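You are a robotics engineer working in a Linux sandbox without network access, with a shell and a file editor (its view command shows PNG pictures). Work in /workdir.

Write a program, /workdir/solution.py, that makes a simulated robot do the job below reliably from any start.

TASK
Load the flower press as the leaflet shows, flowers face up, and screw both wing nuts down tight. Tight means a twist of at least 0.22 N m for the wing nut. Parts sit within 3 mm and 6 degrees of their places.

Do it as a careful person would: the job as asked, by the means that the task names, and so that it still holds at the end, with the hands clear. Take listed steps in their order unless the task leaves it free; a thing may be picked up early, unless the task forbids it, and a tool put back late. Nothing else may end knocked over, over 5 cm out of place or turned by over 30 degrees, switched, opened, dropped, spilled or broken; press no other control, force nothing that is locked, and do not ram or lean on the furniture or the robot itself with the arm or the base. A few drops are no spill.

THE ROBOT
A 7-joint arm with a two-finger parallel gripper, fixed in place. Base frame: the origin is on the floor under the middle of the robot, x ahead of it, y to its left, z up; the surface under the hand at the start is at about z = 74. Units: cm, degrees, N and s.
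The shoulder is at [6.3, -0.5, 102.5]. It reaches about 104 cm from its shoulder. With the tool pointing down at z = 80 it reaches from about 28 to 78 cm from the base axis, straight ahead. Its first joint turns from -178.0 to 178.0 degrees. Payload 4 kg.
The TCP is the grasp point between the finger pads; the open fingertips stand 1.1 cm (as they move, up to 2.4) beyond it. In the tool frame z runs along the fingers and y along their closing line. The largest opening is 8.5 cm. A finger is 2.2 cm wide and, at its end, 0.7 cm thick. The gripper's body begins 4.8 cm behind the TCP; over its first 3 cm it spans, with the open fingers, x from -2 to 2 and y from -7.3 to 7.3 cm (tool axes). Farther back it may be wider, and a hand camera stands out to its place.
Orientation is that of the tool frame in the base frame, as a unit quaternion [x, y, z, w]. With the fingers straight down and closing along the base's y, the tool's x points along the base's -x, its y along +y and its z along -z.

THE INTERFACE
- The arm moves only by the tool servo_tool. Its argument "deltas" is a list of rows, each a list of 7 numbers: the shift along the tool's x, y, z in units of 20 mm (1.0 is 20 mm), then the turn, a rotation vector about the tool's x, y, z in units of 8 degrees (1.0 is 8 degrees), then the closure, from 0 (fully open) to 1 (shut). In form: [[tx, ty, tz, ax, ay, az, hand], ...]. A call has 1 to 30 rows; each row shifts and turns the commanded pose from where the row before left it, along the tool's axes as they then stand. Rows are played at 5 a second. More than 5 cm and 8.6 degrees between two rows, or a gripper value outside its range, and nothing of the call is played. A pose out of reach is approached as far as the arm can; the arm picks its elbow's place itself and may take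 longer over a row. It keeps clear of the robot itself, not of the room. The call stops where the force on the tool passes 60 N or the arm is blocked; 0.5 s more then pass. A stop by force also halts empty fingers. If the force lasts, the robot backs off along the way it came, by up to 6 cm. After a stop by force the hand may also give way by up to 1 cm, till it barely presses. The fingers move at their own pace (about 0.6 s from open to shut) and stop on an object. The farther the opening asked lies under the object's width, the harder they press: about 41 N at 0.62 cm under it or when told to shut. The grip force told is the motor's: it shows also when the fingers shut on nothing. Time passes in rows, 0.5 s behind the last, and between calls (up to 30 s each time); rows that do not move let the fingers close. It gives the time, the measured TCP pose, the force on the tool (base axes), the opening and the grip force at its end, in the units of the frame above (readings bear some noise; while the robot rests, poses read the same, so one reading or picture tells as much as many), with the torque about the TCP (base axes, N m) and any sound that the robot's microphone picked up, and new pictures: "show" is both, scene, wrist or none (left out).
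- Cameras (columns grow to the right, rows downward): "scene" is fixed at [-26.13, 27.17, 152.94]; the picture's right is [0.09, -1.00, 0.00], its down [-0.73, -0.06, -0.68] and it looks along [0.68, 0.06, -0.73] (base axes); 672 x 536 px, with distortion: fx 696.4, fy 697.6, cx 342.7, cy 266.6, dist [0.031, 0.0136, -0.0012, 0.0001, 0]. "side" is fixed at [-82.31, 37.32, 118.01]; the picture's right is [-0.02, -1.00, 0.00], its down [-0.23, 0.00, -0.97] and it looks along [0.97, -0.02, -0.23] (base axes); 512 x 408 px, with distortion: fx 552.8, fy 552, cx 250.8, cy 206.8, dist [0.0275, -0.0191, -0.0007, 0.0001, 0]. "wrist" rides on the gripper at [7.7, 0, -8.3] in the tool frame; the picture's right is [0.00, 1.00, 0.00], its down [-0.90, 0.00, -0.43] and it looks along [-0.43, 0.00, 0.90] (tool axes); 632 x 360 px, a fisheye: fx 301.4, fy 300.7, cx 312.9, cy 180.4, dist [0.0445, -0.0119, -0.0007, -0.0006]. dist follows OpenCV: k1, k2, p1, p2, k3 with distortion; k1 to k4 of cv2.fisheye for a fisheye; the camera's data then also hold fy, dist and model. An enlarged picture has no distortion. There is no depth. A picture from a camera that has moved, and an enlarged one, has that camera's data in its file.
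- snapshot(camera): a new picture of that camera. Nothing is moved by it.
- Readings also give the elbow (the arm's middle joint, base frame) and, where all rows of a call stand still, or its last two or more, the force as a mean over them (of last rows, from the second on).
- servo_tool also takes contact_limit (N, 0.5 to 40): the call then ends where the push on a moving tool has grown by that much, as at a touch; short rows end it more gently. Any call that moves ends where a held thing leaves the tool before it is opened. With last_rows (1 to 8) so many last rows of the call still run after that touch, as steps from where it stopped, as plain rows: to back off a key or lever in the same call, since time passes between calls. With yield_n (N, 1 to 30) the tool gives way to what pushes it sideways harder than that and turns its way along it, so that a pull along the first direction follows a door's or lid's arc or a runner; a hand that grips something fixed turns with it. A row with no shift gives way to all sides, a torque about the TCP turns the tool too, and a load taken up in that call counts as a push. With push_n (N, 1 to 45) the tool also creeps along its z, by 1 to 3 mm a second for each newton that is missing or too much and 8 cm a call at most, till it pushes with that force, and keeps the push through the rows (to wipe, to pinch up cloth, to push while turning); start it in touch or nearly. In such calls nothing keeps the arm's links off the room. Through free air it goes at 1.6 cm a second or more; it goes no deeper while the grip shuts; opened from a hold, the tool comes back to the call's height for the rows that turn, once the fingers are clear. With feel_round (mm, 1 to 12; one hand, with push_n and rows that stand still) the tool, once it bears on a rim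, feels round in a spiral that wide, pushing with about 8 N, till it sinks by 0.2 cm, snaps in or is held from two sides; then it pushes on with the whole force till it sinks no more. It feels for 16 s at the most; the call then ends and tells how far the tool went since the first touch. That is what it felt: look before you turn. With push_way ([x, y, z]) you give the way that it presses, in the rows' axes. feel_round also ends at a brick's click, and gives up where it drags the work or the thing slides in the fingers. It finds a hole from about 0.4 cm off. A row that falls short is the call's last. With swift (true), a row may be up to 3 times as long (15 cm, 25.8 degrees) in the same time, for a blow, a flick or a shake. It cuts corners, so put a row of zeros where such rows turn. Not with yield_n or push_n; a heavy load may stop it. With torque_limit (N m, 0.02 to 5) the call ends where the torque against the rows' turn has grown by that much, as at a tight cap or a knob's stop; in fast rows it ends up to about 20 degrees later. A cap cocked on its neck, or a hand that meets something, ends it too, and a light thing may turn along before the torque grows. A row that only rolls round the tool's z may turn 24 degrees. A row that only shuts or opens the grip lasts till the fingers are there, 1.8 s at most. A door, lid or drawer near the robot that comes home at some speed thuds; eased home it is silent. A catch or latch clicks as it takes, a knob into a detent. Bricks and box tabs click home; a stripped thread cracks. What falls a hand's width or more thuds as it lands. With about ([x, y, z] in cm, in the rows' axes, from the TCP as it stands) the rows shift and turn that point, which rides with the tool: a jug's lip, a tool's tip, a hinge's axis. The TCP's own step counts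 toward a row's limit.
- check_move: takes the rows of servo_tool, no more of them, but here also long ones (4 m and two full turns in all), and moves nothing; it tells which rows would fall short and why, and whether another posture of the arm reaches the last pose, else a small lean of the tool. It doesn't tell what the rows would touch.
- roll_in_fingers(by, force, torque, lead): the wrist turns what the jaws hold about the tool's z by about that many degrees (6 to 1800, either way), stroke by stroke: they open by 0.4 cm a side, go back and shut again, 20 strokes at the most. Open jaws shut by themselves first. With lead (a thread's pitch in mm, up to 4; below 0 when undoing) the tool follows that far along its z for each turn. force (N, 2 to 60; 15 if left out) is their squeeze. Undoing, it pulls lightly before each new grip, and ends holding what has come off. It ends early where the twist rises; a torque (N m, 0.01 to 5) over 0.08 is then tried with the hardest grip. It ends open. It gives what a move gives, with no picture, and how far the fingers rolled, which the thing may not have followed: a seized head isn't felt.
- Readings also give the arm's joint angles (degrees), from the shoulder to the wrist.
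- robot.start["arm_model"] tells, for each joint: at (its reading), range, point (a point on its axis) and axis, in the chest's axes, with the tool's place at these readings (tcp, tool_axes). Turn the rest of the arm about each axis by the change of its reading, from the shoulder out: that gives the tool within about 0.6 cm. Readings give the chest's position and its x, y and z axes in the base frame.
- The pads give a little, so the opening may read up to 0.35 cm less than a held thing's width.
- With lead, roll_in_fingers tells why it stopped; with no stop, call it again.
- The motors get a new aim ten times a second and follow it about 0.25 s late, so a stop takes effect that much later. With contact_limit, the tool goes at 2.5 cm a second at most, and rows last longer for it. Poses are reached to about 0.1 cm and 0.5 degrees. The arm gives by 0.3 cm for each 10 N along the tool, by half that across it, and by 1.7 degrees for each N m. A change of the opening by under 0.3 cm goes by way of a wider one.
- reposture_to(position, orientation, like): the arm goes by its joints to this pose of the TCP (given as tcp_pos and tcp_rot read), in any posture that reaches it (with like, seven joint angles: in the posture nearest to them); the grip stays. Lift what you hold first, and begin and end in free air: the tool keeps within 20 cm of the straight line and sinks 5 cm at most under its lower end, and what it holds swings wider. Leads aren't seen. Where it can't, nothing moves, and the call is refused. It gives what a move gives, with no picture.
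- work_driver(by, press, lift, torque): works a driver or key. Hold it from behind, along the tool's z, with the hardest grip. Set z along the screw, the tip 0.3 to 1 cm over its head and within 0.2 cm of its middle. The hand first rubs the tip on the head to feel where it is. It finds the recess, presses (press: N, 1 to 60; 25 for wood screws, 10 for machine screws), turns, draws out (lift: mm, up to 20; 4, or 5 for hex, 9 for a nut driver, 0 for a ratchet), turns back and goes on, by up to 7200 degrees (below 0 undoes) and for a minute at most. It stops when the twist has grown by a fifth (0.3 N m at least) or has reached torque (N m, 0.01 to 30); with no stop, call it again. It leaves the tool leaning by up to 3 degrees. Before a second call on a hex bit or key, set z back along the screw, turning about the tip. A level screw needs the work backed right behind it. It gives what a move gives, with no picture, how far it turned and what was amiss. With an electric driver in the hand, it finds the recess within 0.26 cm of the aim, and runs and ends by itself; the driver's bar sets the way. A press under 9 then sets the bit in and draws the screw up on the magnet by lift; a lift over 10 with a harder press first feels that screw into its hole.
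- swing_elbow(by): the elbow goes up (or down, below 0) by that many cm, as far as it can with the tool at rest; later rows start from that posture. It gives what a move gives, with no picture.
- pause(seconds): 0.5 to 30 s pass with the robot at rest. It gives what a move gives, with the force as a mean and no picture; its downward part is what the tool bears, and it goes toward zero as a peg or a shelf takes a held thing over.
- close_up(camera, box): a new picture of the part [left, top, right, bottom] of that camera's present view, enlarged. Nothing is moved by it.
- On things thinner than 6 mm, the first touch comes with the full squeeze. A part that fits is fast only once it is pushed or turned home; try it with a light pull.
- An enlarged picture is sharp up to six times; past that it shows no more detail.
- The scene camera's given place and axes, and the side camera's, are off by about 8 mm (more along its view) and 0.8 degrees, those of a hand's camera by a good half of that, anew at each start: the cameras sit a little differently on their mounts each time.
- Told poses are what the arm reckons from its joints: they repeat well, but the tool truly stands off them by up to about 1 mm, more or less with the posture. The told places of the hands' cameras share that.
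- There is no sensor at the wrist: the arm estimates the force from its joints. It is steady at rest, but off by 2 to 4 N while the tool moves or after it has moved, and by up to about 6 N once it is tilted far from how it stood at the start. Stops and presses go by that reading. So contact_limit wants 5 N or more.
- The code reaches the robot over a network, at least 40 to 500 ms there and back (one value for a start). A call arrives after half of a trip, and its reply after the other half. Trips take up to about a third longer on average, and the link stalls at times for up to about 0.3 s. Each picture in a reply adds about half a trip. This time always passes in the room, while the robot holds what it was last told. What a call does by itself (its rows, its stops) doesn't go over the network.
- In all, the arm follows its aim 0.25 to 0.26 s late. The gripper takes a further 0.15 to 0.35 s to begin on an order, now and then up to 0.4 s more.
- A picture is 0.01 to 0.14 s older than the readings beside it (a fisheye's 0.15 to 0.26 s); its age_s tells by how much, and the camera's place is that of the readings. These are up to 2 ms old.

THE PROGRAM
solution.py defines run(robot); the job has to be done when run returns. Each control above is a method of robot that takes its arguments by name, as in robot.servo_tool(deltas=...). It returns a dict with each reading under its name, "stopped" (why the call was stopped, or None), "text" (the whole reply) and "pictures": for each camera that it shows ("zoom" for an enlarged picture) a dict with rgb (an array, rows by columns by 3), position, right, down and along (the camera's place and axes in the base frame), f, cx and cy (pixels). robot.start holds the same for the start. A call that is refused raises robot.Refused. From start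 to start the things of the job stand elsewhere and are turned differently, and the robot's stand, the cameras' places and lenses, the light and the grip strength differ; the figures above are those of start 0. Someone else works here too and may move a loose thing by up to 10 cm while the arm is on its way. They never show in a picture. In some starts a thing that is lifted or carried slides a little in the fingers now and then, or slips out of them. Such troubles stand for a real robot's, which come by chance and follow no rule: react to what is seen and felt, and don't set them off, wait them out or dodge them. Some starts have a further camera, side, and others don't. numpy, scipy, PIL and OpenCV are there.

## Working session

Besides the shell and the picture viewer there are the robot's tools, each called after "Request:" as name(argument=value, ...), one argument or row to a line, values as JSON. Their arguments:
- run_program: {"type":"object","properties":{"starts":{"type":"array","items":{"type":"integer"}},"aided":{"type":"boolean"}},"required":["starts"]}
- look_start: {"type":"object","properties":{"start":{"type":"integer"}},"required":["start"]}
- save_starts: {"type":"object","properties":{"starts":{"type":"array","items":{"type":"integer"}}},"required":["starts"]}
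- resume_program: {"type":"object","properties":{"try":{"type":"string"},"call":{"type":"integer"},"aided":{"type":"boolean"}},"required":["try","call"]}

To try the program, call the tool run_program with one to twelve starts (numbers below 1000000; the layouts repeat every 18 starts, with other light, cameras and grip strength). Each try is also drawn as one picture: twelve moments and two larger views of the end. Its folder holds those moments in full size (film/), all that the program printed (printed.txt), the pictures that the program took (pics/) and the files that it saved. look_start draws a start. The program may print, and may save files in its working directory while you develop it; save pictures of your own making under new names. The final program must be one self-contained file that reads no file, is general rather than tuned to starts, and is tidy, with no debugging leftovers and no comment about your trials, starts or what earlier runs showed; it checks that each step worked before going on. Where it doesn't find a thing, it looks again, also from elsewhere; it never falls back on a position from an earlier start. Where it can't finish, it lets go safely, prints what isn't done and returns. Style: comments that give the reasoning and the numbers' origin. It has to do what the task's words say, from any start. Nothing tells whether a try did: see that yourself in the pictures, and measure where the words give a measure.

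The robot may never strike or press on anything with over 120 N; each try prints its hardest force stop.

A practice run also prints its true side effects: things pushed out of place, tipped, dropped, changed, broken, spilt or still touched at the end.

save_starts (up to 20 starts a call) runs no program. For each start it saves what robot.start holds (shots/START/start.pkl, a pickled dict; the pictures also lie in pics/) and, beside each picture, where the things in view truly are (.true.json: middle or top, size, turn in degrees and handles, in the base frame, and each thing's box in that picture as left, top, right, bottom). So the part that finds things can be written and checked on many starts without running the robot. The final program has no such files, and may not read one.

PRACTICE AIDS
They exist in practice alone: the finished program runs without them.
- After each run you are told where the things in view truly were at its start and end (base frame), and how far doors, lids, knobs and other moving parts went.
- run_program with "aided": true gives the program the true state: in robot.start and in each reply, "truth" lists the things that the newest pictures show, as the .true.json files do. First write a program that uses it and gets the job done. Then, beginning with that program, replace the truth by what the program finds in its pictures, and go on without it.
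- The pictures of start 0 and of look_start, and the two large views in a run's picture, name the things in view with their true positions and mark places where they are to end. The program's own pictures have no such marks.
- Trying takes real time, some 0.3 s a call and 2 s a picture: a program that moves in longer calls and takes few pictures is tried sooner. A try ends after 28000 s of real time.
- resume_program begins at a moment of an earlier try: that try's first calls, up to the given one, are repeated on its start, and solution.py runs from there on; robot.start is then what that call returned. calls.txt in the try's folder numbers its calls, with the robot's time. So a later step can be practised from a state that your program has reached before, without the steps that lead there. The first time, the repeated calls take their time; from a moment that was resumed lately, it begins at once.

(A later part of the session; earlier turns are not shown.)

```bash
cd /workdir; cat src/d_finding.py
```

```text
# ---------------------------------------------------------------- finding things without knowing where they are

def overhead(view, image, frame, half, cell):
    """The image as seen from straight above, on a square in the frame's plane; and where that is in sight."""
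    ticks = np.arange(-half, half + cell / 2, cell)
    points = apply(frame, np.dstack([*np.meshgrid(ticks, ticks), np.zeros((len(ticks),) * 2)]))
    shown = view.shows(points[::3, ::3].reshape(-1, 3)).reshape(points[::3, ::3].shape[:2])
    shown = cv2.resize(shown.astype(np.uint8), points.shape[:2], interpolation=cv2.INTER_NEAREST)
    return sample(image, view.project(points)), shown


def peaks(score, least, apart):
    """The rows and columns of the score's best places, best first, no two within so many cells."""
    score, found = score * (score >= cv2.dilate(score, np.ones((5, 5)))), []
    while score.max() > least and len(found) < 24:
        row, column = np.unravel_index(score.argmax(), score.shape)
        found.append((row, column))
        cv2.circle(score, (int(column), int(row)), apart, 0, -1)
    return found


def find_plates(view, frame, half):
    """Frames on the upper faces of 15 x 5 cm plates with two dark holes that lie near the frame's plane."""
    cell = 0.2
    image, shown = overhead(view, view.contrast(0.8), frame, half, cell)
    size, middle = shown.shape, (len(shown) - 1) / 2
    brightness = image[..., 0]
    hole = np.tanh((cv2.blur(brightness, (9, 9)) - cv2.blur(brightness, (3, 3))).clip(0) / 0.25)
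    hole = cv2.dilate(hole, np.ones((5, 5))) * shown

    def at(values, x, y):
        return np.roll(values, (-round(y / cell), -round(x / cell)), axis=(0, 1))

    def step(values, x, y):
        aside = np.sign([x, y]) * 0.5
        return np.tanh(np.linalg.norm(at(values, x + aside[0], y + aside[1])
                                      - at(values, x - aside[0], y - aside[1]), axis=2) / 0.4)

    best, angles = np.zeros(size, np.float32), np.zeros(size)
    for angle in range(0, 180, 5):
        warp = cv2.getRotationMatrix2D((middle, middle), angle, 1)
        turned, holes = cv2.warpAffine(image, warp, size), cv2.warpAffine(hole, warp, size)
        lengthwise, crosswise = cv2.blur(turned, (65, 3)), cv2.blur(turned, (3, 19))
        sides = step(lengthwise, 0, 2.5) + step(lengthwise, 0, -2.5) + step(crosswise, 7.5, 0) + step(crosswise, -7.5, 0)
        score = sides / 4 * np.sqrt(np.minimum(at(holes, STUD_X, 0), at(holes, -STUD_X, 0)))
        score = cv2.warpAffine(score, warp, size, flags=cv2.WARP_INVERSE_MAP | cv2.INTER_LINEAR)
        angles[score > best] = angle
        best = np.maximum(best, score)
    return [frame @ level(((column - middle) * cell, (row - middle) * cell, 0), angles[row, column])
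            for row, column in peaks(best, 0.4, 20)]


def board_from_plates(plates, z):
    """The board's frame that puts most of these plates on its risers, and how many that are."""
    places, risers = np.array([plate[:2, 3] for plate in plates]), raised(np.array(RISERS), 0)
    best = (None, 0)
    for plate, riser in itertools.product(plates, risers):
        frame = level((*plate[:2, 3], z), heading(plate[:3, 0]))
        if frame[:2, 1] @ frame[:2, 3] < 0:
            frame = frame @ turn(EZ, 180)
        frame = frame @ shift(*-riser)
        for tolerance in (4.0, 2.0):  # a plate's own heading is good to 3 degrees, or 3 cm at the other column
            gaps = np.linalg.norm(places[:, None] - apply(frame, risers)[:, :2], axis=2)
            near = gaps.min(axis=1) < tolerance
            seen, known = places[near] @ [1, 1j], risers[gaps.argmin(axis=1)[near], :2] @ [1, 1j]
            if near.sum() > 1:
                rotation = np.vdot(known - known.mean(), seen - seen.mean())
                origin = seen.mean() - np.exp(1j * np.angle(rotation)) * known.mean()
                frame = level((origin.real, origin.imag, z), np.degrees(np.angle(rotation)))
        # Only a column with both its end risers taken tells the rows apart.
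        if near.sum() > best[1] and np.ptp(known.imag) > 20:
            best = (frame, near.sum())
    return best


def plate_looks(view, face):
    """Of a plate's upper face: log brightness, log red/green, log green/blue, and how much pattern it bears."""
    def logs(xs, ys):
        points = raised(np.array(list(itertools.product(xs, ys))), 0)
        return np.log(sample(view.rgb, view.project(apply(face, points))[None])[0] + 5)

    r, g, b = np.median(logs(np.arange(-7, 7.1, 0.5), (-2.05, 2.05)), axis=0)
    middle = logs(np.arange(-4, 4.1, 0.2), np.arange(-1.4, 1.5, 0.2))
    off_colour = np.linalg.norm(np.diff(middle) - [g - r, b - g], axis=1) > 0.15
    return np.array([(r + g + b) / 3, r - g, g - b, min(off_colour.mean(), 0.1)])


def sight_plates(views, frame, half):
    """For each plate that the views show near this plane: a list of (view, pose of its upper face, looks)."""
    plates = []
    for view in views:
        for face in find_plates(view, frame, half):
            fits = []
            for name in ("felt pad", "lid"):
                at = search(SHAPES[name], face @ shift(z=-THICKNESS[name]), view, [0.3, 0.3, 0.9, 0, 0, 3], 0.15)
                at, share = fit(SHAPES[name], at, [view], 0.25, [1, 1, 1, 5, 5, 5])
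                fits.append((share, at @ shift(z=THICKNESS[name])))
                if share < 0.35:
                    break
            share, face = max(fits, key=lambda entry: entry[0])
            if share > 0.65 and view.shows(apply(face, raised(rectangle(-6, 6, -2, 2), 0))).all():
                face = face if face[:3, 0] @ frame[:3, 0] > 0 else face @ turn(EZ, 180)
                same = [seen for seen in plates if distance(seen[0][1], face) < 2.5]
                if not same:
                    plates.append([(view, face, plate_looks(view, face))])
                elif same[0][-1][0] is not view:
                    same[0].append((view, face, plate_looks(view, face)))
    return plates


def find_fallen(views, name, frame, others):
    """Likely poses, the best first, of the upper face of such a plate that lies at any slant.

    It is sought most closely round the frame's origin: poses are drawn by lot, and the best are bettered by
    ever smaller steps. A pose is good where the plate's colour just inside its outline gives way to another;
    that counts for little where one of the other plates, which are known, accounts for it.
    """
    border = np.array([(x, y, 0, np.sign(y)) for x in np.arange(-6, 6.1, 1.5) for y in (-2.5, 2.5)]
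                      + [(x, y, np.sign(x), 0) for x in (-7.5, 7.5) for y in (-1.4, 0, 1.4)])
    colour, lots = 2.5 * np.array(LOOKS[name][:2], np.float32), np.random.default_rng(0)

    unexplained = [np.ones(view.rgb.shape[:2], np.float32) for view in views]
    for (view, mask), other in itertools.product(zip(views, unexplained), others):
        cv2.fillConvexPoly(mask, cv2.convexHull(view.project(apply(other.at, other.shape.corners)).astype(np.int32)), 0.4)

    def poses_of(values):
        poses = np.tile(np.eye(4), (len(values), 1, 1))
        poses[:, :3, :3] = Rotation.from_euler("xyz", values[:, 3:], degrees=True).as_matrix()
        poses[:, :3, 3] = values[:, :3]
        return frame @ poses

    def merit(values, margin):
        poses, merits = poses_of(values), []
        points = moved(poses, raised(np.vstack([border[:, :2] + way * margin * border[:, 2:] for way in (-1, 1)]), 0))
        for view, mask in zip(views, unexplained):
            image = view.contrast(round(max(1, 0.4 * margin * view.pixels_per_cm(frame[:3, 3]))))
            pixels = view.project(points)
            inner, outer = np.split(sample(image, pixels), 2, axis=1)
            bleached = np.clip(inner[..., 1:] @ colour / (colour @ colour + 1e-6), 0.5, 1.3)[..., None] * colour
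            own = np.exp(-np.square((inner[..., 1:] - bleached) / 0.35).sum(axis=2)) * sample(mask, pixels[:, :len(border)])
            merits.append((own * np.tanh(np.linalg.norm(inner - outer, axis=2) / 0.3)).mean(axis=1))
        return np.sort(merits, axis=0)[-4:].mean(axis=0)  # any place shows in four views or more

    values = lots.uniform(-1, 1, (60000, 6)) ** [3, 3, 4, 3, 3, 1] * [30, 30, 6, 85, 60, 90]
    values[:, 2] += np.abs(np.sin(np.radians(values[:, 3:5]))) @ [2.5, 7.5] + 0.3  # no corner is under the board
    seeds = []
    for value in values[np.argsort(-np.concatenate([merit(some, 0.9) for some in np.split(values, 6)]))[:3000]]:
        if len(seeds) < 24 and all(np.abs((value - seed) / [3, 3, 3, 40, 15, 20]).max() > 1 for seed in seeds):
            seeds.append(value)
    for margin in np.geomspace(0.9, 0.15, 16):
        steps = lots.normal(size=(len(seeds), 100, 6)) * np.linspace(0, margin, 100)[:, None] * [1, 1, 1, 22, 8, 8]
        tried = np.array(seeds)[:, None] + steps
        merits = merit(tried.reshape(-1, 6), margin).reshape(len(seeds), -1)
        seeds = tried[np.arange(len(seeds)), merits.argmax(axis=1)]
    return poses_of(seeds[np.argsort(-merits.max(axis=1))])


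def fit_plate(name, at, views, reach):
    """As fit, for a plate in the four views that show most of it; its z is made to point up."""
    views = sorted(views, key=lambda view: -len(view.edge_points(SHAPES[name], at)[0]))[:4]
    at, share = fit(SHAPES[name], at, views, reach, [1, 1, 1, 10, 5, 5])
    return levelled(at if at[2, 2] > 0 else at @ shift(z=THICKNESS[name]) @ turn(EX, 180)), share


def tint(view, name):
    """For each pixel, how brassy (for a nut) or how red (for a buffer) it is: 0.5 on the part, 0.1 on wood."""
    r, g, b = np.moveaxis(cv2.GaussianBlur(view.rgb, (0, 0), 0.8) + 8, 2, 0)
    return (g - b) / (g + b) if name == "wing nut" else (r - g) / (r + g)


def likeness(view, name, frame, half, cell):
    """For each cell of the overhead square, how much it looks like the middle of such a small part."""
    if name != "washer":
        image, shown = overhead(view, tint(view, name), frame, half, cell)
        return shown * (cv2.GaussianBlur(image, (0, 0), 0.25 / cell) - cv2.GaussianBlur(image, (0, 0), 1.5 / cell) / 2)
    # Steel takes any brightness, so a washer is known by an edge all round its rim and another round its hole.
    image, shown = overhead(view, view.contrast(0.8), frame, half, cell)

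    def edge_round(radius, width):
        steps = [np.roll(image, np.round(way * (radius + width) / cell).astype(int), axis=(0, 1))
                 - np.roll(image, np.round(way * (radius - width) / cell).astype(int), axis=(0, 1))
                 for way in circle(1, corners=12)]
        return np.tanh(np.linalg.norm(steps, axis=3) / 0.3).mean(axis=0)

    plain = 1 - edge_round(RING_RADIUS + 0.65, 0.2)
    return shown * edge_round(RING_RADIUS, 0.25) ** 2 * np.sqrt(edge_round(0.33, 0.3) * plain) * np.exp(
        -cv2.GaussianBlur(np.linalg.norm(image[..., 1:], axis=2), (0, 0), 0.4 / cell)) * 0.8


def find_small(views, name, frame, half):
    """The places where such a part seems to lie, the likeliest first."""
    cell = 0.125
    # Heights are not known yet, so a part's place differs by about 1 cm from view to view.
    scores = np.sort([cv2.dilate(likeness(view, name, frame, half, cell), np.ones((9, 9))) for view in views], axis=0)
    score = cv2.GaussianBlur(scores[-2:].mean(axis=0), (0, 0), 2)
    return [apply(frame, (column * cell - half, row * cell - half, 0)) for row, column in peaks(score, 0.19, 18)]


def meeting_point(views, pixels):
    """The point nearest to the lines of sight through these pixels."""
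    across = [np.eye(3) - np.outer(*[unit(view.ray(pixel))] * 2) for view, pixel in zip(views, pixels)]
    return np.linalg.solve(sum(across), sum(part @ view.eye for part, view in zip(across, views)))


class Silhouette:
    """The brassy or red patch nearest to a point, to compare with what a shape would cover."""
    SIZE, PER_CM = 64, 13

    def __init__(self, view, name, point):
        self.view, self.scale = view, self.PER_CM / view.pixels_per_cm(point)
        image = tint(view, name)
        mask = (image > max(0.27, 0.6 * np.percentile(image, 99))).astype(np.uint8)
        if name == "wing nut":  # brass that mirrors the lamp is white, and the hub's top is up to 0.7 cm from a wing
            near = cv2.distanceTransform(1 - mask, cv2.DIST_L2, 3) < 0.8 * view.pixels_per_cm(point)
            mask |= near & (view.rgb[..., 1] > np.clip(1.2 * np.percentile(view.rgb[..., 1], 85), 200, 240))
        mask = cv2.morphologyEx(mask, cv2.MORPH_CLOSE, np.ones((5, 5)))
        outlines = cv2.findContours(mask, cv2.RETR_EXTERNAL, cv2.CHAIN_APPROX_NONE)[0]
        outlines = [line[:, 0] for line in outlines if 0.8 < cv2.contourArea(line) / view.pixels_per_cm(point) ** 2 < 7]
        if not outlines:
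            raise Setback(f"no {name} where one seemed to be")
        outline = min(outlines, key=lambda line: np.linalg.norm(line.mean(axis=0) - view.project(point)))
        self.mask, self.middle = self.centred([outline])

    def centred(self, outlines):
        """The area within the outlines as a small mask round its centroid, and that centroid."""
        middle = np.vstack(outlines).mean(axis=0)
        for _ in range(2):
            mask = np.zeros((self.SIZE,) * 2, np.uint8)
            for outline in outlines:
                cv2.fillPoly(mask, [(((outline - middle) * self.scale + self.SIZE / 2) * 16).astype(np.int32)], 1, shift=4)
            moments = cv2.moments(mask)
            middle = middle + (np.array([moments["m10"], moments["m01"]]) / moments["m00"] - self.SIZE / 2) / self.scale
        return mask, middle

    def compare(self, shape, at):
        """The overlap with the shape once their centroids meet, and where the shape's middle then shows."""
        mask, middle = self.centred([cv2.convexHull(self.view.project(apply(at, solid.corners)).astype(np.float32))[:, 0]
                                     for solid in shape.solids])
        overlap = np.count_nonzero(mask & self.mask) / np.count_nonzero(mask | self.mask)
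        return overlap, self.view.project(apply(at, shape.middle)) + self.middle - middle


def poses_by_silhouette(views, name, point):
    """A few poses of a nut or buffer, lying any way up, that would give its patches in two views."""
    shape = SHAPES[name]
    patches = [Silhouette(view, name, point) for view in views]
    middle = meeting_point(views, [patch.middle for patch in patches])

    def judged(attitude):
        overlaps, pixels = zip(*[patch.compare(shape, shift(*middle) @ attitude @ shift(*-shape.middle))
                                 for patch in patches])
        return np.mean(overlaps), pixels, attitude

    def best(attitudes):
        return sorted(map(judged, attitudes), key=lambda entry: -entry[0])

    nut = name == "wing nut"  # a ring looks the same turned about its axis or upside down
    spins = range(0, 180, 20) if nut else [0]
    ranked = best(turn(EZ, way) @ turn(EY, tilt) @ turn(EZ, spin) for tilt in range(0, 181 if nut else 91, 18)
                  for way in np.linspace(0, 360, int(20 * np.sin(np.radians(tilt))) + 1, endpoint=False)
                  for spin in spins)
    poses = []
    for entry in ranked[:5] + best(turn(EZ, spin) for spin in spins)[:1]:
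        for step in (8, 8, 4, 4, 2):
            entry = best([entry[2]] + [entry[2] @ turn(axis, way) for axis in np.eye(3) for way in (-step, step)])[0]
        poses.append((shift(*meeting_point(views, entry[1])) @ entry[2] @ shift(*-shape.middle), entry[0]))
    return poses


def poses_of_washer(views, place, ground, others):
    """A few poses of a washer, flat or leaning, within 3 cm of this place and not at one of the other places.

    Each pose of a grid is lowered till it rests on the ground, and judged by the edges round its rim and its
    hole and by how grey its face is.
    """
    shape, ticks = SHAPES["washer"], np.arange(-3, 3.1, 0.15)
    spots = raised(np.array(list(itertools.product(ticks, ticks))), 0) + place
    marks = raised(np.vstack([circle(radius, corners=12) for radius in (1.13, 0.78, 0.5, 0.15)]), THICKNESS["washer"])
    underside = raised(np.vstack([circle(radius, corners=8) for radius in (0.9, 0.55)]), 0)
    found = []
    for tilt, way in [(0, 0), *itertools.product((22, 42, 58, 72), range(0, 360, 20))]:
        attitude = turn(EZ, way) @ turn(EY, tilt)
        feet = (spots[:, None] + apply(attitude, underside)).reshape(-1, 3)
        places = spots + np.outer(ground.lifts(np.eye(4), feet, 0).reshape(len(spots), -1).max(axis=1), EZ)
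        merit = 1
        for view in views:
            image = view.contrast(round(0.06 * view.pixels_per_cm(place), 1))
            outside, rim, brim, hole = np.split(sample(image, view.project(places[:, None] + apply(attitude, marks))), 4, axis=1)
            outer, inner, uneven = (np.tanh(np.linalg.norm(step, axis=2) / 0.3).mean(axis=1)
                                    for step in (rim - outside, brim - hole, rim - brim))
            merit = merit * (outer + inner / 2) * (1 - uneven) * np.exp(-np.linalg.norm(rim[..., 1:], axis=2).mean(axis=1))
        for other in others:
            merit[np.linalg.norm(places + apply(attitude, shape.middle) - other, axis=1) < 0.45] = 0
        found.append((shift(*places[merit.argmax()]) @ attitude, np.sqrt(merit.max())))
    return sorted(found, key=lambda entry: -entry[1])[:6]


def best_pose(views, name, guesses):
    """The exact pose of the small part that two close-ups show, from guesses that are (pose, merit)."""
    shape = SHAPES[name]
    spread = [1, 1, 1, 20, 20, 20 * (name == "wing nut")]
    fits = [(*fit(shape, at, views, 0.2, spread), merit) for at, merit in guesses]
    at = max(fits, key=lambda entry: entry[1] + entry[2])[0]
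    # Two views tell which way up it lies. But the arm's error of up to 1 mm differs between them, so its
    # size in a single view gives the better height.
    at, share = best_of(fit(shape, at, [view], 0.2, spread) for view in views)
    if share < (0.75 if name == "washer" else SEEN):  # a washer has no colour to vouch for it
        raise Setback(f"the {name} does not show clearly")
    if name in RINGS:  # a ring has no heading of its own: its x is laid level
        at = at if at[2, 2] > 0 else at @ shift(z=THICKNESS[name]) @ turn(EX, 180)
        at = at @ turn(EZ, heading((np.cross(EZ, at[:3, 2]) if tilt_of(at) > 5 else EX) @ at[:3, :3]))
    return levelled(at)


def undistorted(picture):
    """A fixed camera's picture as a View."""
    f, cx, cy = picture["f"], picture["cx"], picture["cy"]
    lens = np.array([[f, 0, cx], [0, picture.get("fy", f), cy], [0, 0, 1]])
    rgb = cv2.undistort(picture["rgb"], lens, np.asarray(picture.get("dist", np.zeros(5)), float), None,
                        np.array([[f, 0, cx], [0, f, cy], [0, 0, 1]]))
    return View({**picture, "rgb": rgb}, told_camera(picture))


def told_camera(picture):
    axes = np.column_stack([picture["right"], picture["down"], picture["along"]])
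    return pose(Rotation.from_matrix(axes).as_matrix(), picture["position"])


def solve_mount(sightings):
    """The hand camera's true mount, but for its place along the tool, from plates seen in several views.

    sightings are those of sight_plates. With the right mount, every view of a plate puts it at one level place.
    """
    marks = raised(rectangle(-STUD_X, STUD_X, -1.5, 1.5), 0)

    def mount(values):
        return shift(values[0], values[1], 0) @ TOLD_MOUNT @ pose(Rotation.from_rotvec(values[2:5] / 50).as_matrix())

    def misses(values):
        rows = []
        for seen, (x, y, z, angle) in zip(sightings, values[5:].reshape(-1, 4)):
            points = apply(level(seen[0][1][:3, 3] + [x, y, z], heading(seen[0][1][:3, 0]) + angle), marks)
            for view, at, _ in seen:
                true_to_told = view.camera @ inverse(view.tool @ mount(values))
                rows.append(view.project(apply(true_to_told, points)) - view.project(apply(at, marks)))
        return np.concatenate(rows).ravel()

    solved = least_squares(misses, np.zeros(5 + 4 * len(sightings)), loss="soft_l1", f_scale=0.3)
    return mount(solved.x), np.median(np.abs(solved.fun))
```

```bash
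cd /workdir; cat src/e_arm.py src/f_planning.py
```

```text
# ---------------------------------------------------------------- the arm

class Setback(Exception):
    """A step did not work; it may at another try."""


# A picture that shows nothing of what is expected may also leave a sum or a fit without a solution.
TROUBLES = (Setback, ValueError, ArithmeticError, IndexError, cv2.error)


class Arm:
    """Moves the tool to poses and takes close-ups with the hand camera."""
    STILL = [np.zeros(6)] * 3  # the arm creeps on for half a second, and a picture is 0.25 s older than its pose

    def __init__(self, robot):
        self.robot, self.reading = robot, robot.start
        self.lens = robot.start["pictures"]["wrist"]
        self.mount, self.white = TOLD_MOUNT, np.ones(3)
        self.skews = []  # by how much the tool's places by the pictures' data differ from its readings
        self.asked_gap = OPEN
        model = robot.start["arm_model"]
        points = np.array(model["point"] + [model["tcp"]]) + robot.start["chest position"]
        self.shoulder = np.append(points[0, :2], points[1, 2])
        self.upper_arm, self.forearm, self.hand = (np.linalg.norm(points[i + 2] - points[i]) for i in (1, 3, 5))

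    @property
    def tool(self):
        skew = np.median(self.skews or [np.zeros(3)], axis=0)
        return pose(Rotation.from_quat(self.reading["tcp_rot"]).as_matrix(), self.reading["tcp_pos"] + skew)

    @property
    def gap(self):
        return self.reading["finger_gap"]

    @property
    def gripping(self):
        """Empty fingers read under 0.7 N, unless they have shut on each other."""
        return self.reading["grip_force"] > 1 and self.gap > 0.12

    def posture(self, place, fingers):
        """With the elbow up: the tool's pose when the wrist is not rolled, and the forearm's axes."""
        out = place - self.hand * fingers - self.shoulder
        reach, sideways = np.linalg.norm(out), unit(np.cross(EZ, out))
        lift = np.arccos(np.clip((self.upper_arm ** 2 + reach ** 2 - self.forearm ** 2)
                                 / (2 * self.upper_arm * reach), -1, 1))
        along = unit(out - self.upper_arm * apply(turn(sideways, -np.degrees(lift)), unit(out)))
        forearm = pose(np.column_stack([np.cross(along, sideways), -sideways, along]))
        return shift(*place) @ least_turn(along, fingers) @ forearm, forearm

    def roll(self, tool):
        """What the wrist's two rolling joints make together at this pose, clockwise about the tool's z."""
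        return heading((inverse(self.posture(tool[:3, 3], tool[:3, 2])[0]) @ tool)[:3, 0])

    def drawn_in(self, tool):
        """The pose, shifted on the level as far as the elbow needs: it sets the wrist 24.3 to 73.5 cm out."""
        out = tool[:3, 3] - self.hand * tool[:3, 2] - self.shoulder
        limits = np.sqrt(np.maximum(np.array([25.6, self.upper_arm + self.forearm - 1.3]) ** 2 - out[2] ** 2, 18 ** 2))
        return shift(*unit(out[:2]) * np.clip(np.linalg.norm(out[:2]), *limits) - out[:2]) @ tool

    def at_height(self, tool, z):
        return self.drawn_in(shift(z=z - tool[2, 3]) @ tool)

    def reaches(self, tool, roll=150):
        """Whether the pose leaves room in the elbow, in the wrist's bend (up to 117) and in its roll (175)."""
        if distance(self.drawn_in(tool), tool) > 1e-6:
            return False
        fingers = tool[:3, 2] @ self.posture(tool[:3, 3], tool[:3, 2])[1][:3, :3]
        bend, both = angle_between(fingers, EZ), self.roll(tool)
        first = wrap(heading(fingers), 180) if bend > 10 else 0  # the first of the two sets the way of the bend
        return bend < 108 and abs(both) < roll and abs(both - first) < roll

    def path(self, start, end, stride):
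        """Poses along a straight line, eased at both ends, that roll the way round that the last joint can."""
        swing = Rotation.from_matrix(least_turn(start[:3, 2], end[:3, 2])[:3, :3]).as_rotvec()
        rolls = self.roll(start), self.roll(end)
        shares, poses = np.linspace(0, 1, 21), []

        def between(share):
            place = start[:3, 3] + share * (end[:3, 3] - start[:3, 3])
            fingers = Rotation.from_rotvec(share * swing).apply(start[:3, 2])
            tool = self.posture(place, fingers)[0] @ turn(EZ, rolls[0] + share * (rolls[1] - rolls[0]))
            return self.drawn_in(tool) if 0.001 < share < 0.999 and distance(start, end) > 6 else tool

        steps = np.array([row_between(between(a), between(b)) for a, b in zip(shares, shares[1:])])
        rows = np.maximum(np.linalg.norm(steps[:, :3], axis=1) * 2 / stride, np.linalg.norm(steps[:, 3:], axis=1))
        rows = np.append(0, np.cumsum(rows + 1e-9))
        count = int(np.ceil(rows[-1])) + (rows[-1] > 2)
        lengths = np.array([0.5] + [1] * (count - 2) + [0.5] if count > 2 else [1] * count)
        for done in np.cumsum(lengths) / lengths.sum():
            poses.append(between(np.interp(done * rows[-1], rows, shares)))
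        return poses

    def ask(self, control, **arguments):
        try:
            return getattr(self.robot, control)(**arguments)
        except self.robot.Refused as refusal:
            raise Setback(f"the robot refused a call ({refusal})") from refusal

    def play(self, rows, **options):
        """Plays rows of six numbers with the grip as it is asked; says whether they were cut short."""
        closure = float(np.clip(1 - self.asked_gap / OPEN, 0, 1))
        rows = [[*map(float, row), closure] for row in rows]
        for first in range(0, len(rows), 30):
            self.reading = self.ask("servo_tool", deltas=rows[first:first + 30], **options)
            if self.reading["stopped"]:
                return True
        return False

    def follow(self, poses, **options):
        poses = [self.tool, *poses]
        return self.play([row_between(a, b) for a, b in zip(poses, poses[1:])] + self.STILL, **options)

    def go(self, *targets, stride=4.5):
        """Through free air, by way of these poses."""
        poses = [self.tool]
        for target in targets:
            poses += self.path(poses[-1], target, stride)
        self.follow(poses[1:])
        if distance(self.tool, targets[-1]) > 1 or angle_between(self.tool[:3, 0], targets[-1][:3, 0]) > 3:
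            raise Setback(f"the arm stopped short ({self.reading['stopped']})")

    def stand_up(self):
        """If the elbow is out to the side, brings it up, as this class reckons with; that is done high in the air."""
        for aside, (out, up) in itertools.product((0, 20, -20), ((38, 8), (30, 12), (46, 4))):
            if abs(self.reading["joint angles"][2]) > 50:
                way = heading(self.tool[:3, 3] - self.shoulder) + aside
                tool = pointing_down(self.shoulder + apply(turn(EZ, way), (out, 0, up)), way)
                with contextlib.suppress(Setback):
                    self.reading = self.ask("reposture_to", position=tool[:3, 3].tolist(), like=[way, 15, 0, 85, 0, 80, 0],
                                            orientation=Rotation.from_matrix(tool[:3, :3]).as_quat().tolist())

    def creep(self, target, stride=0.4, limit=7):
        """Slowly to the target, or to a touch on the way; says whether it touched."""
        return self.follow(self.path(self.tool, target, stride), contact_limit=limit)

    def settle(self, target, within=0.04, tries=6):
        """The joints stick and slip by about 1 mm at the tool, so what is missing is asked for again."""
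        for _ in range(tries):
            missing = row_between(self.tool, target)
            if np.linalg.norm(self.tool[:2, 3] - target[:2, 3]) < within and np.abs(missing).max() < 0.05:
                return
            self.play([0.7 * missing] + self.STILL[1:])

    def roll_by(self, degrees, step=22.5, **options):
        """Turns the tool about its own z, clockwise; says whether that was cut short."""
        count = int(np.ceil(abs(degrees) / step + 1e-9))
        return self.play([[0, 0, 0, 0, 0, degrees / count / 8]] * count, **options)

    def grip(self, gap):
        self.asked_gap = gap
        self.play([np.zeros(6)])

    def look(self, point, radius):
        """A close-up of a ball of this radius round the point."""
        local = apply(inverse(self.tool @ self.mount), point)
        lens = np.array([[self.lens["f"], 0, self.lens["cx"]], [0, self.lens["fy"], self.lens["cy"]], [0, 0, 1]])
        pixel = cv2.fisheye.projectPoints(local[None, None], np.zeros(3), np.zeros(3), lens,
                                          np.asarray(self.lens["dist"], float))[0].ravel()
        size = np.array(self.lens["rgb"].shape[1::-1])
        half = max(40, self.lens["f"] * np.arctan(radius / np.linalg.norm(local)))
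        pixel = np.clip(pixel, 0, size)
        corners = np.clip([pixel - half, pixel + half], 0, size)
        picture = self.ask("close_up", camera="wrist", box=corners.ravel().astype(int).tolist())["pictures"]["zoom"]
        view = self.view(picture)
        self.skews.append(view.tool[:3, 3] - self.reading["tcp_pos"])
        return view

    def view(self, picture):
        """A close-up as a View, with the camera's mount and colour cast as they are known by now."""
        tool = told_camera(picture) @ inverse(TOLD_MOUNT)
        view = View({**picture, "rgb": picture["rgb"] / self.white}, tool @ self.mount, tool,
                    [solid.placed(tool) for solid in finger_solids(self.gap) + hand_solids(self.gap)[:4]])
        view.picture = picture
        return view


def row_between(a, b):
    """The step from pose a to pose b in servo_tool's units: 2 cm and 8 degrees."""
    step = inverse(a) @ b
    return np.append(step[:3, 3] / 2, np.degrees(Rotation.from_matrix(step[:3, :3]).as_rotvec()) / 8)


# ---------------------------------------------------------------- keeping clear, and choosing a grasp

class Part:
    def __init__(self, name, at):
        self.name, self.at, self.shape = name, at, SHAPES[name]

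    @property
    def middle(self):
        return apply(self.at, self.shape.middle)

    @property
    def solids(self):
        return [solid.placed(self.at) for solid in self.shape.solids]


@functools.lru_cache(maxsize=None)
def hand_points(*gaps):
    """Points on the fingers' ends (close together) and on the rest of the hand, at each of these openings."""
    return (np.vstack([solid.skin(0.25) for gap in gaps for solid in finger_solids(gap)]),
            np.vstack([solid.skin(1.0) for solid in hand_solids(max(gaps)) + hand_solids(min(gaps))[:2]]))


class Ground:
    """How high things stand over each millimetre of the board and of the table round it."""
    CELL, HALF = 0.1, 50

    def __init__(self, board, solids):
        self.to_board, self.maps = inverse(board), {}
        self.heights = np.full((round(2 * self.HALF / self.CELL) + 1,) * 2, -BOARD_THICK, np.float32)
        for solid in solids:
            solid = solid.placed(self.to_board)
            (left, right), (top, bottom) = self.cells(np.array([solid.corners.min(axis=0), solid.corners.max(axis=0)]))
            columns, rows = np.meshgrid(np.arange(left, right + 1), np.arange(top, bottom + 1))
            feet = raised(np.column_stack([columns.ravel(), rows.ravel()]) * self.CELL - self.HALF, 0)
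            enter, leave = solid.crossing(feet, feet + EZ)
            self.heights[rows, columns] = np.maximum(self.heights[rows, columns],
                                                     np.where(enter < leave, leave, -np.inf).reshape(rows.shape))

    def cells(self, points):
        return np.clip(np.rint((points[:, :2] + self.HALF) / self.CELL).astype(int), 0, len(self.heights) - 1).T

    def lifts(self, at, points, berth):
        """How far each point, set at this pose, must rise to be over all that stands within berth cm of it."""
        if berth not in self.maps:
            size = 2 * round(berth / self.CELL) + 1
            self.maps[berth] = cv2.dilate(self.heights, cv2.getStructuringElement(cv2.MORPH_ELLIPSE, (size, size)))
        points = apply(self.to_board @ at, points)
        columns, rows = self.cells(points)
        return self.maps[berth][rows, columns] - points[:, 2]

    def lift(self, at, points, berth):
        return float(self.lifts(at, points, berth).max())

    def hand_lift(self, tool, *gaps):
        """The fingers' ends may come within 1 mm of things; the rest of the hand, less well known, within 4."""
        fingers, rest = hand_points(*gaps)
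        return max(self.lift(tool, fingers, 0.1), self.lift(tool, rest, 0.4) + 0.4)


class Hold:
    """A part in the hand: its pose in the tool frame, its width there, and the opening that frees it."""

    def __init__(self, name, at, width, opening):
        self.name, self.at, self.width, self.opening, self.shape = name, at, width, opening, SHAPES[name]

    def tool(self, at):
        """The tool's pose that puts the part at this one."""
        return at @ inverse(self.at)

    def lift(self, ground, at):
        return ground.hand_lift(self.tool(at), self.width, self.opening)

    def resting(self, lean):
        """The part's attitude when it is set upright but for so many degrees, by which the hand leans less."""
        return turn(unit(np.cross(self.at[2, :3], -EZ)), lean)

    def lean_left(self):
        """The least tilt at which the part gets near a flat surface before the hand does; None if it would topple.

        A nut falls back on its foot from 45 degrees, and a ring from 67; the limits leave 20 degrees of that.
        """
        fingers, rest = hand_points(self.width, self.opening)
        for lean in range(0, 25 if self.name == "wing nut" else 49, 8):
            tool, foot = self.tool(self.resting(lean)), apply(self.resting(lean), self.shape.corners)[:, 2].min()
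            lowest = min(apply(tool, fingers)[:, 2].min(), apply(tool, rest)[:, 2].min() - 0.9)
            if lowest > foot - self.drop and angle_between(tool[:3, 2], -EZ) < 56:
                return lean
        return None

    @property
    def drop(self):
        """From how high the part may be let go: a nut must not bounce over."""
        return 0.3 if self.name == "wing nut" else 0.7


def jaws(part):
    """The ways to take a part, in its frame.

    Each is (closing direction, width, where the pads bear: that line's middle and half its height, how far the
    fingertips should pass that middle, a cost).
    """
    name, up = part.name, part.at[2, :3]
    if name == "wing nut":
        ways = [(EY, 2 * HUB_RADIUS, 0.4 * EZ, 0.4, 0.25, 0), (EX, WING_SPAN, 1.35 * EZ, 0.24, 0.8, 0.9)]
        if abs(up[2]) < 0.3 and 0.1 < abs(up[0]) < 0.45:
            # On its side, with one wing raised, it is taken on the level; the lower wing's edge has to be passed.
            ways.append((unit(np.cross(up, EZ)), np.abs(up[:2]) @ (WING_THICK, WING_SPAN),
                         1.35 * EZ - (abs(up[0]) * WING_SPAN - WING_THICK) / 2 * up, 0.24, 0.3, 0.9))
        return ways
    half = THICKNESS[name] / 2
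    if name in PLATES:
        # Taking it off its middle, or askew, brings a far plate within reach. Askew, its lower edge is the one
        # that the fingertips have to pass.
        return [(apply(turn(EX, skew), EY), 5.0,
                 apply(shift(x, 0, half) @ turn(EX, skew), -2.5 * abs(np.sin(np.radians(skew))) * EZ),
                 half, half + 0.4, abs(x) / 6 + abs(skew) / 8)
                for x in (0, -1.6, 1.6, -3.2, 3.2, -4.8, 4.8, -6.4, 6.4) for skew in range(-28, 29, 4)]
    ways = [(apply(turn(EZ, angle), EX), 2 * RING_RADIUS, half * EZ, half, 0.3 if name == "buffer" else 0.35, 0)
            for angle in range(0, 180, 15)]
    return ways + [(EZ, 2 * half, half * EZ, 0, 0.55, 1.5)]


def attitudes(part, closing):
    """Tool axes that close along this direction of the part: square to the part, and leaning in steps."""
    for y in (part.at[:3, :3] @ closing, -part.at[:3, :3] @ closing):
        if abs(y[2]) < 0.65:
            down, square = (unit(way - (way @ y) * y) for way in (-EZ, -part.at[:3, 2]))
            for z in [square] + [apply(turn(y, lean), down) for lean in range(-56, 57, 7)]:
                if z @ down > 0.4:
                    yield pose(np.column_stack([np.cross(y, z), y, z]))


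def pad_places(name, line, axis, depth):
    """Where the middle of the gripped line may lie on the pads, as (cost, way off their middle, way from their end).

    line and the part's axis are given in the tool's axes.
    """
    least = 0.17 if name == "washer" else -0.2
    for aside, deep in itertools.product((0, -0.35, 0.35, -0.7, 0.7, -0.85, 0.85, -0.95, 0.95), np.arange(depth, least, -0.05)):
        # How well the pads cover the line: a point of it counts in full from 3 mm inside their edge.
        cover = np.clip(np.minimum(deep - line[:, 2], 1.1 - np.abs(line[:, 0] + aside)) / 0.3, 0, 1).mean()
        if cover > 0.15:
            yield 2 * (1 - cover) + abs(aside) + depth - deep, aside, deep
    # The pads' ends ride up on a washer that lies flat, but their corners catch it if they lean by 35 degrees
    # or more. With the camera uppermost it is then in full view.
    if name == "washer" and 0.55 < axis[0] < 0.7:
        yield 5.3 - 6 * axis[0], 0.06 * axis[0] - 1.1, -0.06 * axis[2]


def choose_grasp(part, arm, ground, next_step):
    """The best Hold on the part that the arm reaches and that keeps the hand clear, with the tool's pose; or None.

    next_step(hold) tells what it costs to go on from that hold; it is never below 0.
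    """
    options = []
    for closing, width, middle, half, depth, cost in jaws(part):
        for attitude in attitudes(part, closing):
            tool = shift(*apply(part.at, middle)) @ attitude
            if arm.reaches(tool @ shift(z=-2)):
                cost_here = (cost + (angle_between(tool[:3, 2], -EZ) / 45) ** 2 + (arm.roll(tool) / 300) ** 2
                             + angle_between(tool[:3, 2], -part.at[:3, 2]) / 200
                             + angle_between(tool[:3, 0], arm.tool[:3, 0]) / 1000)
                options.append((cost_here, tool, width, np.outer(np.linspace(-half, half, 5), part.at[:3, 2]), depth))
    best, best_cost = None, np.inf
    for cost, centred, width, line, depth in sorted(options, key=lambda option: option[0]):
        if cost >= best_cost:
            break
        places = pad_places(part.name, line @ centred[:3, :3], part.at[:3, 2] @ centred[:3, :3], depth)
        shifts = [(extra + (spare < 1) / 2, aside, deep, spare) for extra, aside, deep in places for spare in (1.1, 0.6)]
        room = {}  # how deep the fingers can go at each place and opening, as far as is known
        for extra, aside, deep, spare in sorted(shifts):
            if cost + extra >= best_cost:
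                break
            if deep > room.get((aside, spare), np.inf):
                continue
            tool, gaps = centred @ shift(-aside, 0, deep - fingertip(width)), (width, width + spare)
            lift = ground.hand_lift(tool, *gaps)
            if lift > -0.02:
                room[aside, spare] = deep - lift
                continue
            if arm.reaches(tool) and ground.hand_lift(tool @ shift(z=-3), *gaps) < 0:
                extra += 0.4 * (ground.hand_lift(tool, width + spare + 1) > 0)  # room behind the fingers is better
                # The fingertips are rounded, so a shallow grip uses up the room that is left under them.
                tool = tool @ shift(z=float(np.clip(0.3 - deep, 0, 0.15)))
                hold = Hold(part.name, inverse(tool) @ part.at, *gaps)
                if hold.at[2, 2] > 0 and part.name in ("buffer", "washer"):  # either face of a ring may be its top
                    part_flipped = shift(z=THICKNESS[part.name]) @ turn(EX, 180)
                    hold.at = hold.at @ part_flipped
                total = cost + extra + next_step(hold)
                if total < best_cost:
                    best, best_cost = (hold, tool), total
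            break
    return best
```

```bash
cd /workdir; sed -n 1,270p src/g_job.py
```

```text
# ---------------------------------------------------------------- the job

# The leaflet's steps 2 to 12, as (part, its place along the press).
STEPS = [(name, 0) for name in ("felt pad", "yellow card", "felt pad", "blue card", "felt pad", "pink card",
                                "felt pad", "lid")]
STEPS += [(name, x) for name in SMALL for x in (-STUD_X, STUD_X)]
# Hand camera views that cover the board, as the tool's x, y and heading on it, 23 cm up. Each column of
# risers is seen with three headings and from four places, which the camera's calibration needs.
SURVEY = [(-17, -6, 180), (-19, -9, 90), (-11, -6, 0), (17, -6, 0), (19, -9, 90), (11, -6, 180), (0, -7, 90)]
TRIES = 9           # for each step: three rounds of the three survey places
CLEAR_HEIGHT = 15   # the TCP's height over the board at which the fingertips are 6 cm over the studs
STACK_TOP = BASE_THICK + sum(THICKNESS.get(name, 0) for name, x in STEPS if x >= 0)  # the washers' upper faces
CLEAR_OF_WINGS = WING_SPAN + 1.1  # the opening at which the fingers can roll round a nut
FIRST_ROLL = -155   # a nut is set on with the wrist wound back, 20 short of its limit, for a long first stroke
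# The task asks for 0.22 N m. The arm reckons the twist from its joints and may be off by 0.15 N m.
STOP_TWIST = 0.4
# How far under its width each part is gripped; 0.62 gives the full 41 N. Cards buckle, so they get the least.
SQUEEZE = {"felt pad": 0.25, "yellow card": 0.2, "blue card": 0.2, "pink card": 0.2, "lid": 0.35, "buffer": 0.6,
           "washer": 0.6, "wing nut": 1.3}


class Job:
    def __init__(self, robot):
        self.robot, self.arm = robot, Arm(robot)
        self.board = self.press = self.held = self.in_work = None
        self.loose, self.fitted = [], []
        self.lost = []   # parts that have to be found anew, as they were last known
        self.tried = []  # the tool's poses in the tries at the present step

    # ------------------------------------------------------------ getting about

    def solids(self, without=None):
        return ([solid.placed(self.board) for solid in BOARD] + [solid.placed(self.press) for solid in PRESS]
                + [solid for part in self.loose + self.fitted if part is not without for solid in part.solids])

    def ground(self, without=None):
        return Ground(self.board, self.solids(without))

    def travel(self, target):
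        """To the target in a straight line if that keeps 2 cm off everything, else up, across and down."""
        arm, ground, points = self.arm, self.ground(), np.vstack(hand_points(round(self.arm.gap, 1)))
        lifts = [(tool[2, 3], ground.lift(tool, points, 2) + 1.5) for tool in arm.path(arm.tool, target, 1.5)]
        height = max([z + lift for z, lift in lifts if lift > 0], default=0)
        arm.go(*[arm.at_height(end, height) for end in (arm.tool, target) if end[2, 3] < height], target)

    def carry(self, *targets):
        """Takes the held part by way of these poses. It rises no sooner than it must, so that it cannot fall far."""
        arm, hold, ground = self.arm, self.held, self.ground()
        points = np.vstack([*hand_points(hold.width), *(apply(hold.at, solid.skin(1)) for solid in hold.shape.solids)])
        line = [arm.tool]
        for target in targets:
            line += arm.path(line[-1], target, 2.5)
        # Things lie up to 1.9 cm high, and may have been moved. What is known is passed with 1.2 cm to spare.
        heights = [tool[2, 3] + max(ground.lift(tool, points, 2) + 1.2,
                                    self.board[2, 3] + 2.3 - apply(tool, points)[:, 2].min()) for tool in line]
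        heights = maximum_filter1d(heights, 3)
        heights = np.minimum(np.maximum.accumulate(heights), np.maximum.accumulate(heights[::-1])[::-1])
        arm.go(*[arm.at_height(tool, height) for tool, height in zip(line, heights)], targets[-1], stride=3)

    def look(self, point, radius, without=None):
        """A close-up that knows what else may hide the things round the point."""
        view = self.arm.look(point, radius)
        line = np.linspace(point, view.eye, 12)
        view.screens += [solid.placed(shift(z=-0.1)) for solid in self.solids(without)
                         if (line @ solid.normals.T - solid.offsets).max(axis=1).min() < radius]
        return view

    def views_of(self, point, radius, without=None, attempt=0):
        """Two close-ups of a ball round the point, from 7 cm apart; a later attempt takes them from elsewhere."""
        arm, ground, solids = self.arm, self.ground(), self.solids(without)
        outward = unit(np.cross(point - arm.shoulder, EZ))
        ball = point + raised(circle(1, corners=6), 0.2)
        options = []
        for lean, way in itertools.product((0, 12, 24, 36), range(0, 360, 30)):
            centred = shift(*point) @ turn(outward, lean) @ pointing_down((0, 0, 0), heading(self.board[:3, 0]) + way)
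            pair = [centred @ shift(-3.5, y, -5 - radius) for y in (-3.5, 3.5)]
            if all(arm.reaches(tool, 135) and ground.hand_lift(tool, OPEN) < -1 for tool in pair):
                hidden = sum(solid.hides(ball, (tool @ arm.mount)[:3, 3]).mean() for tool in pair for solid in solids)
                options.append((lean / 12 + 4 * hidden + angle_between(centred[:3, 0], arm.tool[:3, 0]) / 120, pair))
        if not options:
            raise Setback("a place is out of the hand camera's reach")
        views = []
        for tool in sorted(options, key=lambda option: option[0])[3 * attempt % len(options)][1]:
            self.travel(tool)
            views.append(self.look(point, radius, without))
        return views

    # ------------------------------------------------------------ finding things

    def find_board(self):
        """Roughly, from the plates that a fixed camera shows; if need be with the arm out of its way."""
        pictures = self.robot.start["pictures"]
        for aside in (-25, 50, None):
            for camera in [name for name in ("scene", "side") if name in pictures]:
                view = undistorted(pictures[camera])
                z = TABLE_TOP + BOARD_THICK
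                middle = view.on_level(view.centre, z + 1.1) if camera == "scene" else (*self.arm.tool[:2, 3], z + 1.1)
                with contextlib.suppress(Setback):
                    return self.place_board(find_plates(view, level(middle), 55), z)
            if aside:
                self.arm.go(turn(EZ, aside) @ self.arm.tool)
                pictures = {"scene": self.arm.ask("snapshot", camera="scene")["pictures"]["scene"]}
        raise Setback("the board with the press is not in sight")

    def place_board(self, plates, z):
        board, count = board_from_plates(plates, z)
        if count < 4:
            raise Setback("too few plates lie as the board holds them")
        self.board = self.press = board

    def wide_views(self, attempt=0):
        """The board from above; a later attempt sees it from other places."""
        self.arm.grip(OPEN)
        places = SURVEY if apply(inverse(self.board), self.arm.tool[:3, 3])[0] < 0 else SURVEY[::-1]
        dx, dy = [(0, 0), (4, -4), (-4, 3)][attempt % 3]
        views = []
        for x, y, way in places:
            self.travel(self.arm.drawn_in(self.board @ pointing_down((x + dx, y + dy, 23), way)))
            views.append(self.arm.look(apply(self.arm.tool, (0, 0, 22)), 30))
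        return views

    def calibrate(self, attempt):
        """Finds the hand camera's true mount and colour cast and the board's exact place; returns the views."""
        arm = self.arm
        arm.stand_up()
        views = self.wide_views(attempt)
        plates = self.plates_in(views)
        self.place_board([seen[0][1] for seen in plates], self.board[2, 3])
        plates = [seen for seen in plates if len(seen) > 1]
        mount, miss = solve_mount(plates)
        if miss > 0.6:
            raise Setback("the hand camera's views do not agree")
        # Turning the hand cannot tell the camera's place along the tool, but the fingertips in the picture do.
        arm.mount = mount
        arm.grip(6.0)
        view = arm.look(apply(arm.tool, (1, 0, 1)), 5)
        view.screens = []
        for z in np.arange(-1.6, 1.7, 0.2):  # going out along the plain pads, the first edge is their end
            at, share = fit(fingertip_shape(arm.gap), view.tool @ shift(z=z), [view], 0.2, [0, 0, 1, 0, 0, 0])
            if share > 0.8:
                break
        else:
            raise Setback("the fingertips do not show clearly")
        arm.grip(OPEN)
        arm.mount = inverse(at) @ view.tool @ mount
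        # Half of the plates are grey felt, and the others' colours lie to both sides of that.
        red, blue = np.median([self.looks(seen)[:2] for seen in plates], axis=0)
        arm.white = arm.white * np.exp([red, 0, -blue])
        return [arm.view(view.picture) for view in views]

    def plates_in(self, views):
        """The sightings of all loose plates."""
        return [seen for seen in sight_plates(views, self.board @ shift(0, -5, RISER_HEIGHT + 0.3), 40)
                if np.linalg.norm((inverse(self.press) @ seen[0][1])[:2, 3]) > 2]

    @staticmethod
    def looks(seen):
        """A plate's colours in its darkest view, as glare bleaches them, and its pattern."""
        return np.append(min((looks for _, _, looks in seen), key=lambda looks: looks[0])[1:3],
                         np.mean([looks[3] for _, _, looks in seen]))

    def wanted(self, names):
        """One entry for each part with one of these names that is not in the press yet."""
        return [name for name, _ in STEPS[len(self.fitted):] if name in names]

    def note_plates(self, views):
        """Notes the plates that lie flat and free, sharing out the names by their looks."""
        plates, names = self.plates_in(views), self.wanted(PLATES)
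        unlike = np.array([[np.linalg.norm(self.looks(seen) - LOOKS[name]) for name in names] for seen in plates])
        for row, column in zip(*linear_sum_assignment(unlike.reshape(-1, len(names)) ** 2)):
            name, seen = names[column], plates[row]
            at, share = best_of(fit(SHAPES[name], face @ shift(z=-THICKNESS[name]), [view for view, _, _ in seen],
                                    0.4, [1, 1, 1, 5, 5, 5]) for _, face, _ in seen)
            if share > 0.55 and unlike[row, column] < 0.25:
                self.loose.append(Part(name, levelled(at)))

    def check_plates(self, views):
        """Forgets the loose plates that are no longer where they were, and follows those that were only nudged."""
        for part in [part for part in self.loose if part.name in PLATES]:
            at, share = fit_plate(part.name, part.at, views, 0.6)
            if share > 0.7:
                part.at = at
            elif share < 0.3:  # with more than that it is rather covered than gone
                self.loose.remove(part)

    def note_fallen(self, views, name, place):
        """Finds a plate that has slipped or been shifted near this place; it may lean on something."""
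        others = [part for part in self.loose if part.name in PLATES]
        known = [part.at @ shift(z=THICKNESS[part.name]) for part in others] + [self.seat(0)]

        def is_new(face):
            return all(distance(face, other) > 0.6 or abs(face[:3, 0] @ other[:3, 0]) < 0.99 for other in known)

        faces = find_fallen(views, name, level((*place[:2], self.board[2, 3]), heading(self.board[:3, 0])), others)
        fits = [fit_plate(name, face @ shift(z=-THICKNESS[name]), views, 0.3) for face in filter(is_new, faces)]
        fits = [(at, share - 0.015 * rank) for rank, (at, share) in enumerate(fits) if is_new(at @ shift(z=THICKNESS[name]))]
        at, share = best_of(fits + [(None, 0)])
        if share < 0.45:
            raise Setback(f"the {name} is not in sight")
        self.loose.append(Part(name, at if at[:3, 0] @ self.board[:3, 0] > 0 else at @ turn(EZ, 180)))
        return self.loose[-1]

    def missing(self, name):
        """How many parts of this name are still wanted and not known to lie anywhere."""
        return len(self.wanted([name])) - sum(part.name == name for part in self.loose)

    def note_small(self, views, name, attempt):
        """Looks closely for the missing parts of this name: where they were last, and where the views suggest."""
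        def on_press(place):
            return np.abs(apply(inverse(self.press), place)[:2] / (8, 3)).max() < 1

        def on_leaflet(place):
            x, y, _ = apply(inverse(self.board), place)
            return abs(x) < 24 and y > 12.4

        def is_new(place, apart):
            return all(np.linalg.norm(place - part.middle) > apart for part in self.loose + self.fitted if part.name == name)

        if not self.missing(name):
            return
        last = [part.middle for part in self.lost if part.name == name][::-1][:2]
        last = [place + (self.ground().lift(np.eye(4), [place], 0) + 0.5) * EZ for place in last]
        # A part that has slipped from the fingers may lie on the stack as well as on the board.
        low = [place for place in find_small(views, name, self.board @ shift(0, -5, 0.6), 40)
               if not on_press(place) and not on_leaflet(place) and is_new(place, 1.5)]
        high = [place for place in find_small(views, name, self.seat(0) @ shift(z=0.6), 10)
                if on_press(place) and is_new(place, 1.2)]
        for place in last[:self.missing(name)] + low[:self.missing(name)] + high[:1] + low[self.missing(name):][:2] + last[1:]:
            if self.missing(name) and is_new(place, 1):
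                with contextlib.suppress(Setback):
                    part = self.inspect(name, place, attempt)
                    if is_new(part.middle, 0.4) and not (name == "wing nut" and self.on_stud(part.at)):
                        self.loose.append(part)

    def inspect(self, name, place, attempt=0):
        """The small part that lies near this place. Glare may spoil a pair of views, so it is tried from two sides."""
        def from_side(side):
            views = self.views_of(place, 3.5, attempt=side)
            if name != "washer":
                return Part(name, best_pose(views, name, poses_by_silhouette(views, name, place)))
            others = [part.middle for part in self.loose + self.fitted if part.name in RINGS]
            return Part(name, best_pose(views, name, poses_of_washer(views, place, self.ground(), others)))

        try:
            return from_side(attempt)
        except Setback:
            return from_side(attempt + 1)

    def prepare(self, attempt):
        self.loose = []
        views = self.calibrate(attempt)
        self.note_plates(views)
        if self.loose:
            self.place_board([part.at for part in self.loose], np.median([part.at[2, 3] for part in self.loose]) - RISER_HEIGHT)
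        self.find_studs(attempt)
        for name in SMALL:
            self.note_small(views, name, attempt)

    def find_studs(self, attempt):
        views = self.views_of(apply(self.press, (0, 0, STUD_TOP - 2)), 8.5, attempt=attempt)
        for view in views:
            view.screens = view.screens[:8]
        at = search(STUDS, self.press, views[0], [0.4, 0.4, 0, 0, 0, 2], 0.06)
        at, share = fit(STUDS, at, views, 0.12, [1, 1, 0.02, 0, 0, 5])
        if share < 0.5:
            raise Setback("the studs do not show clearly")
        self.press = at
```

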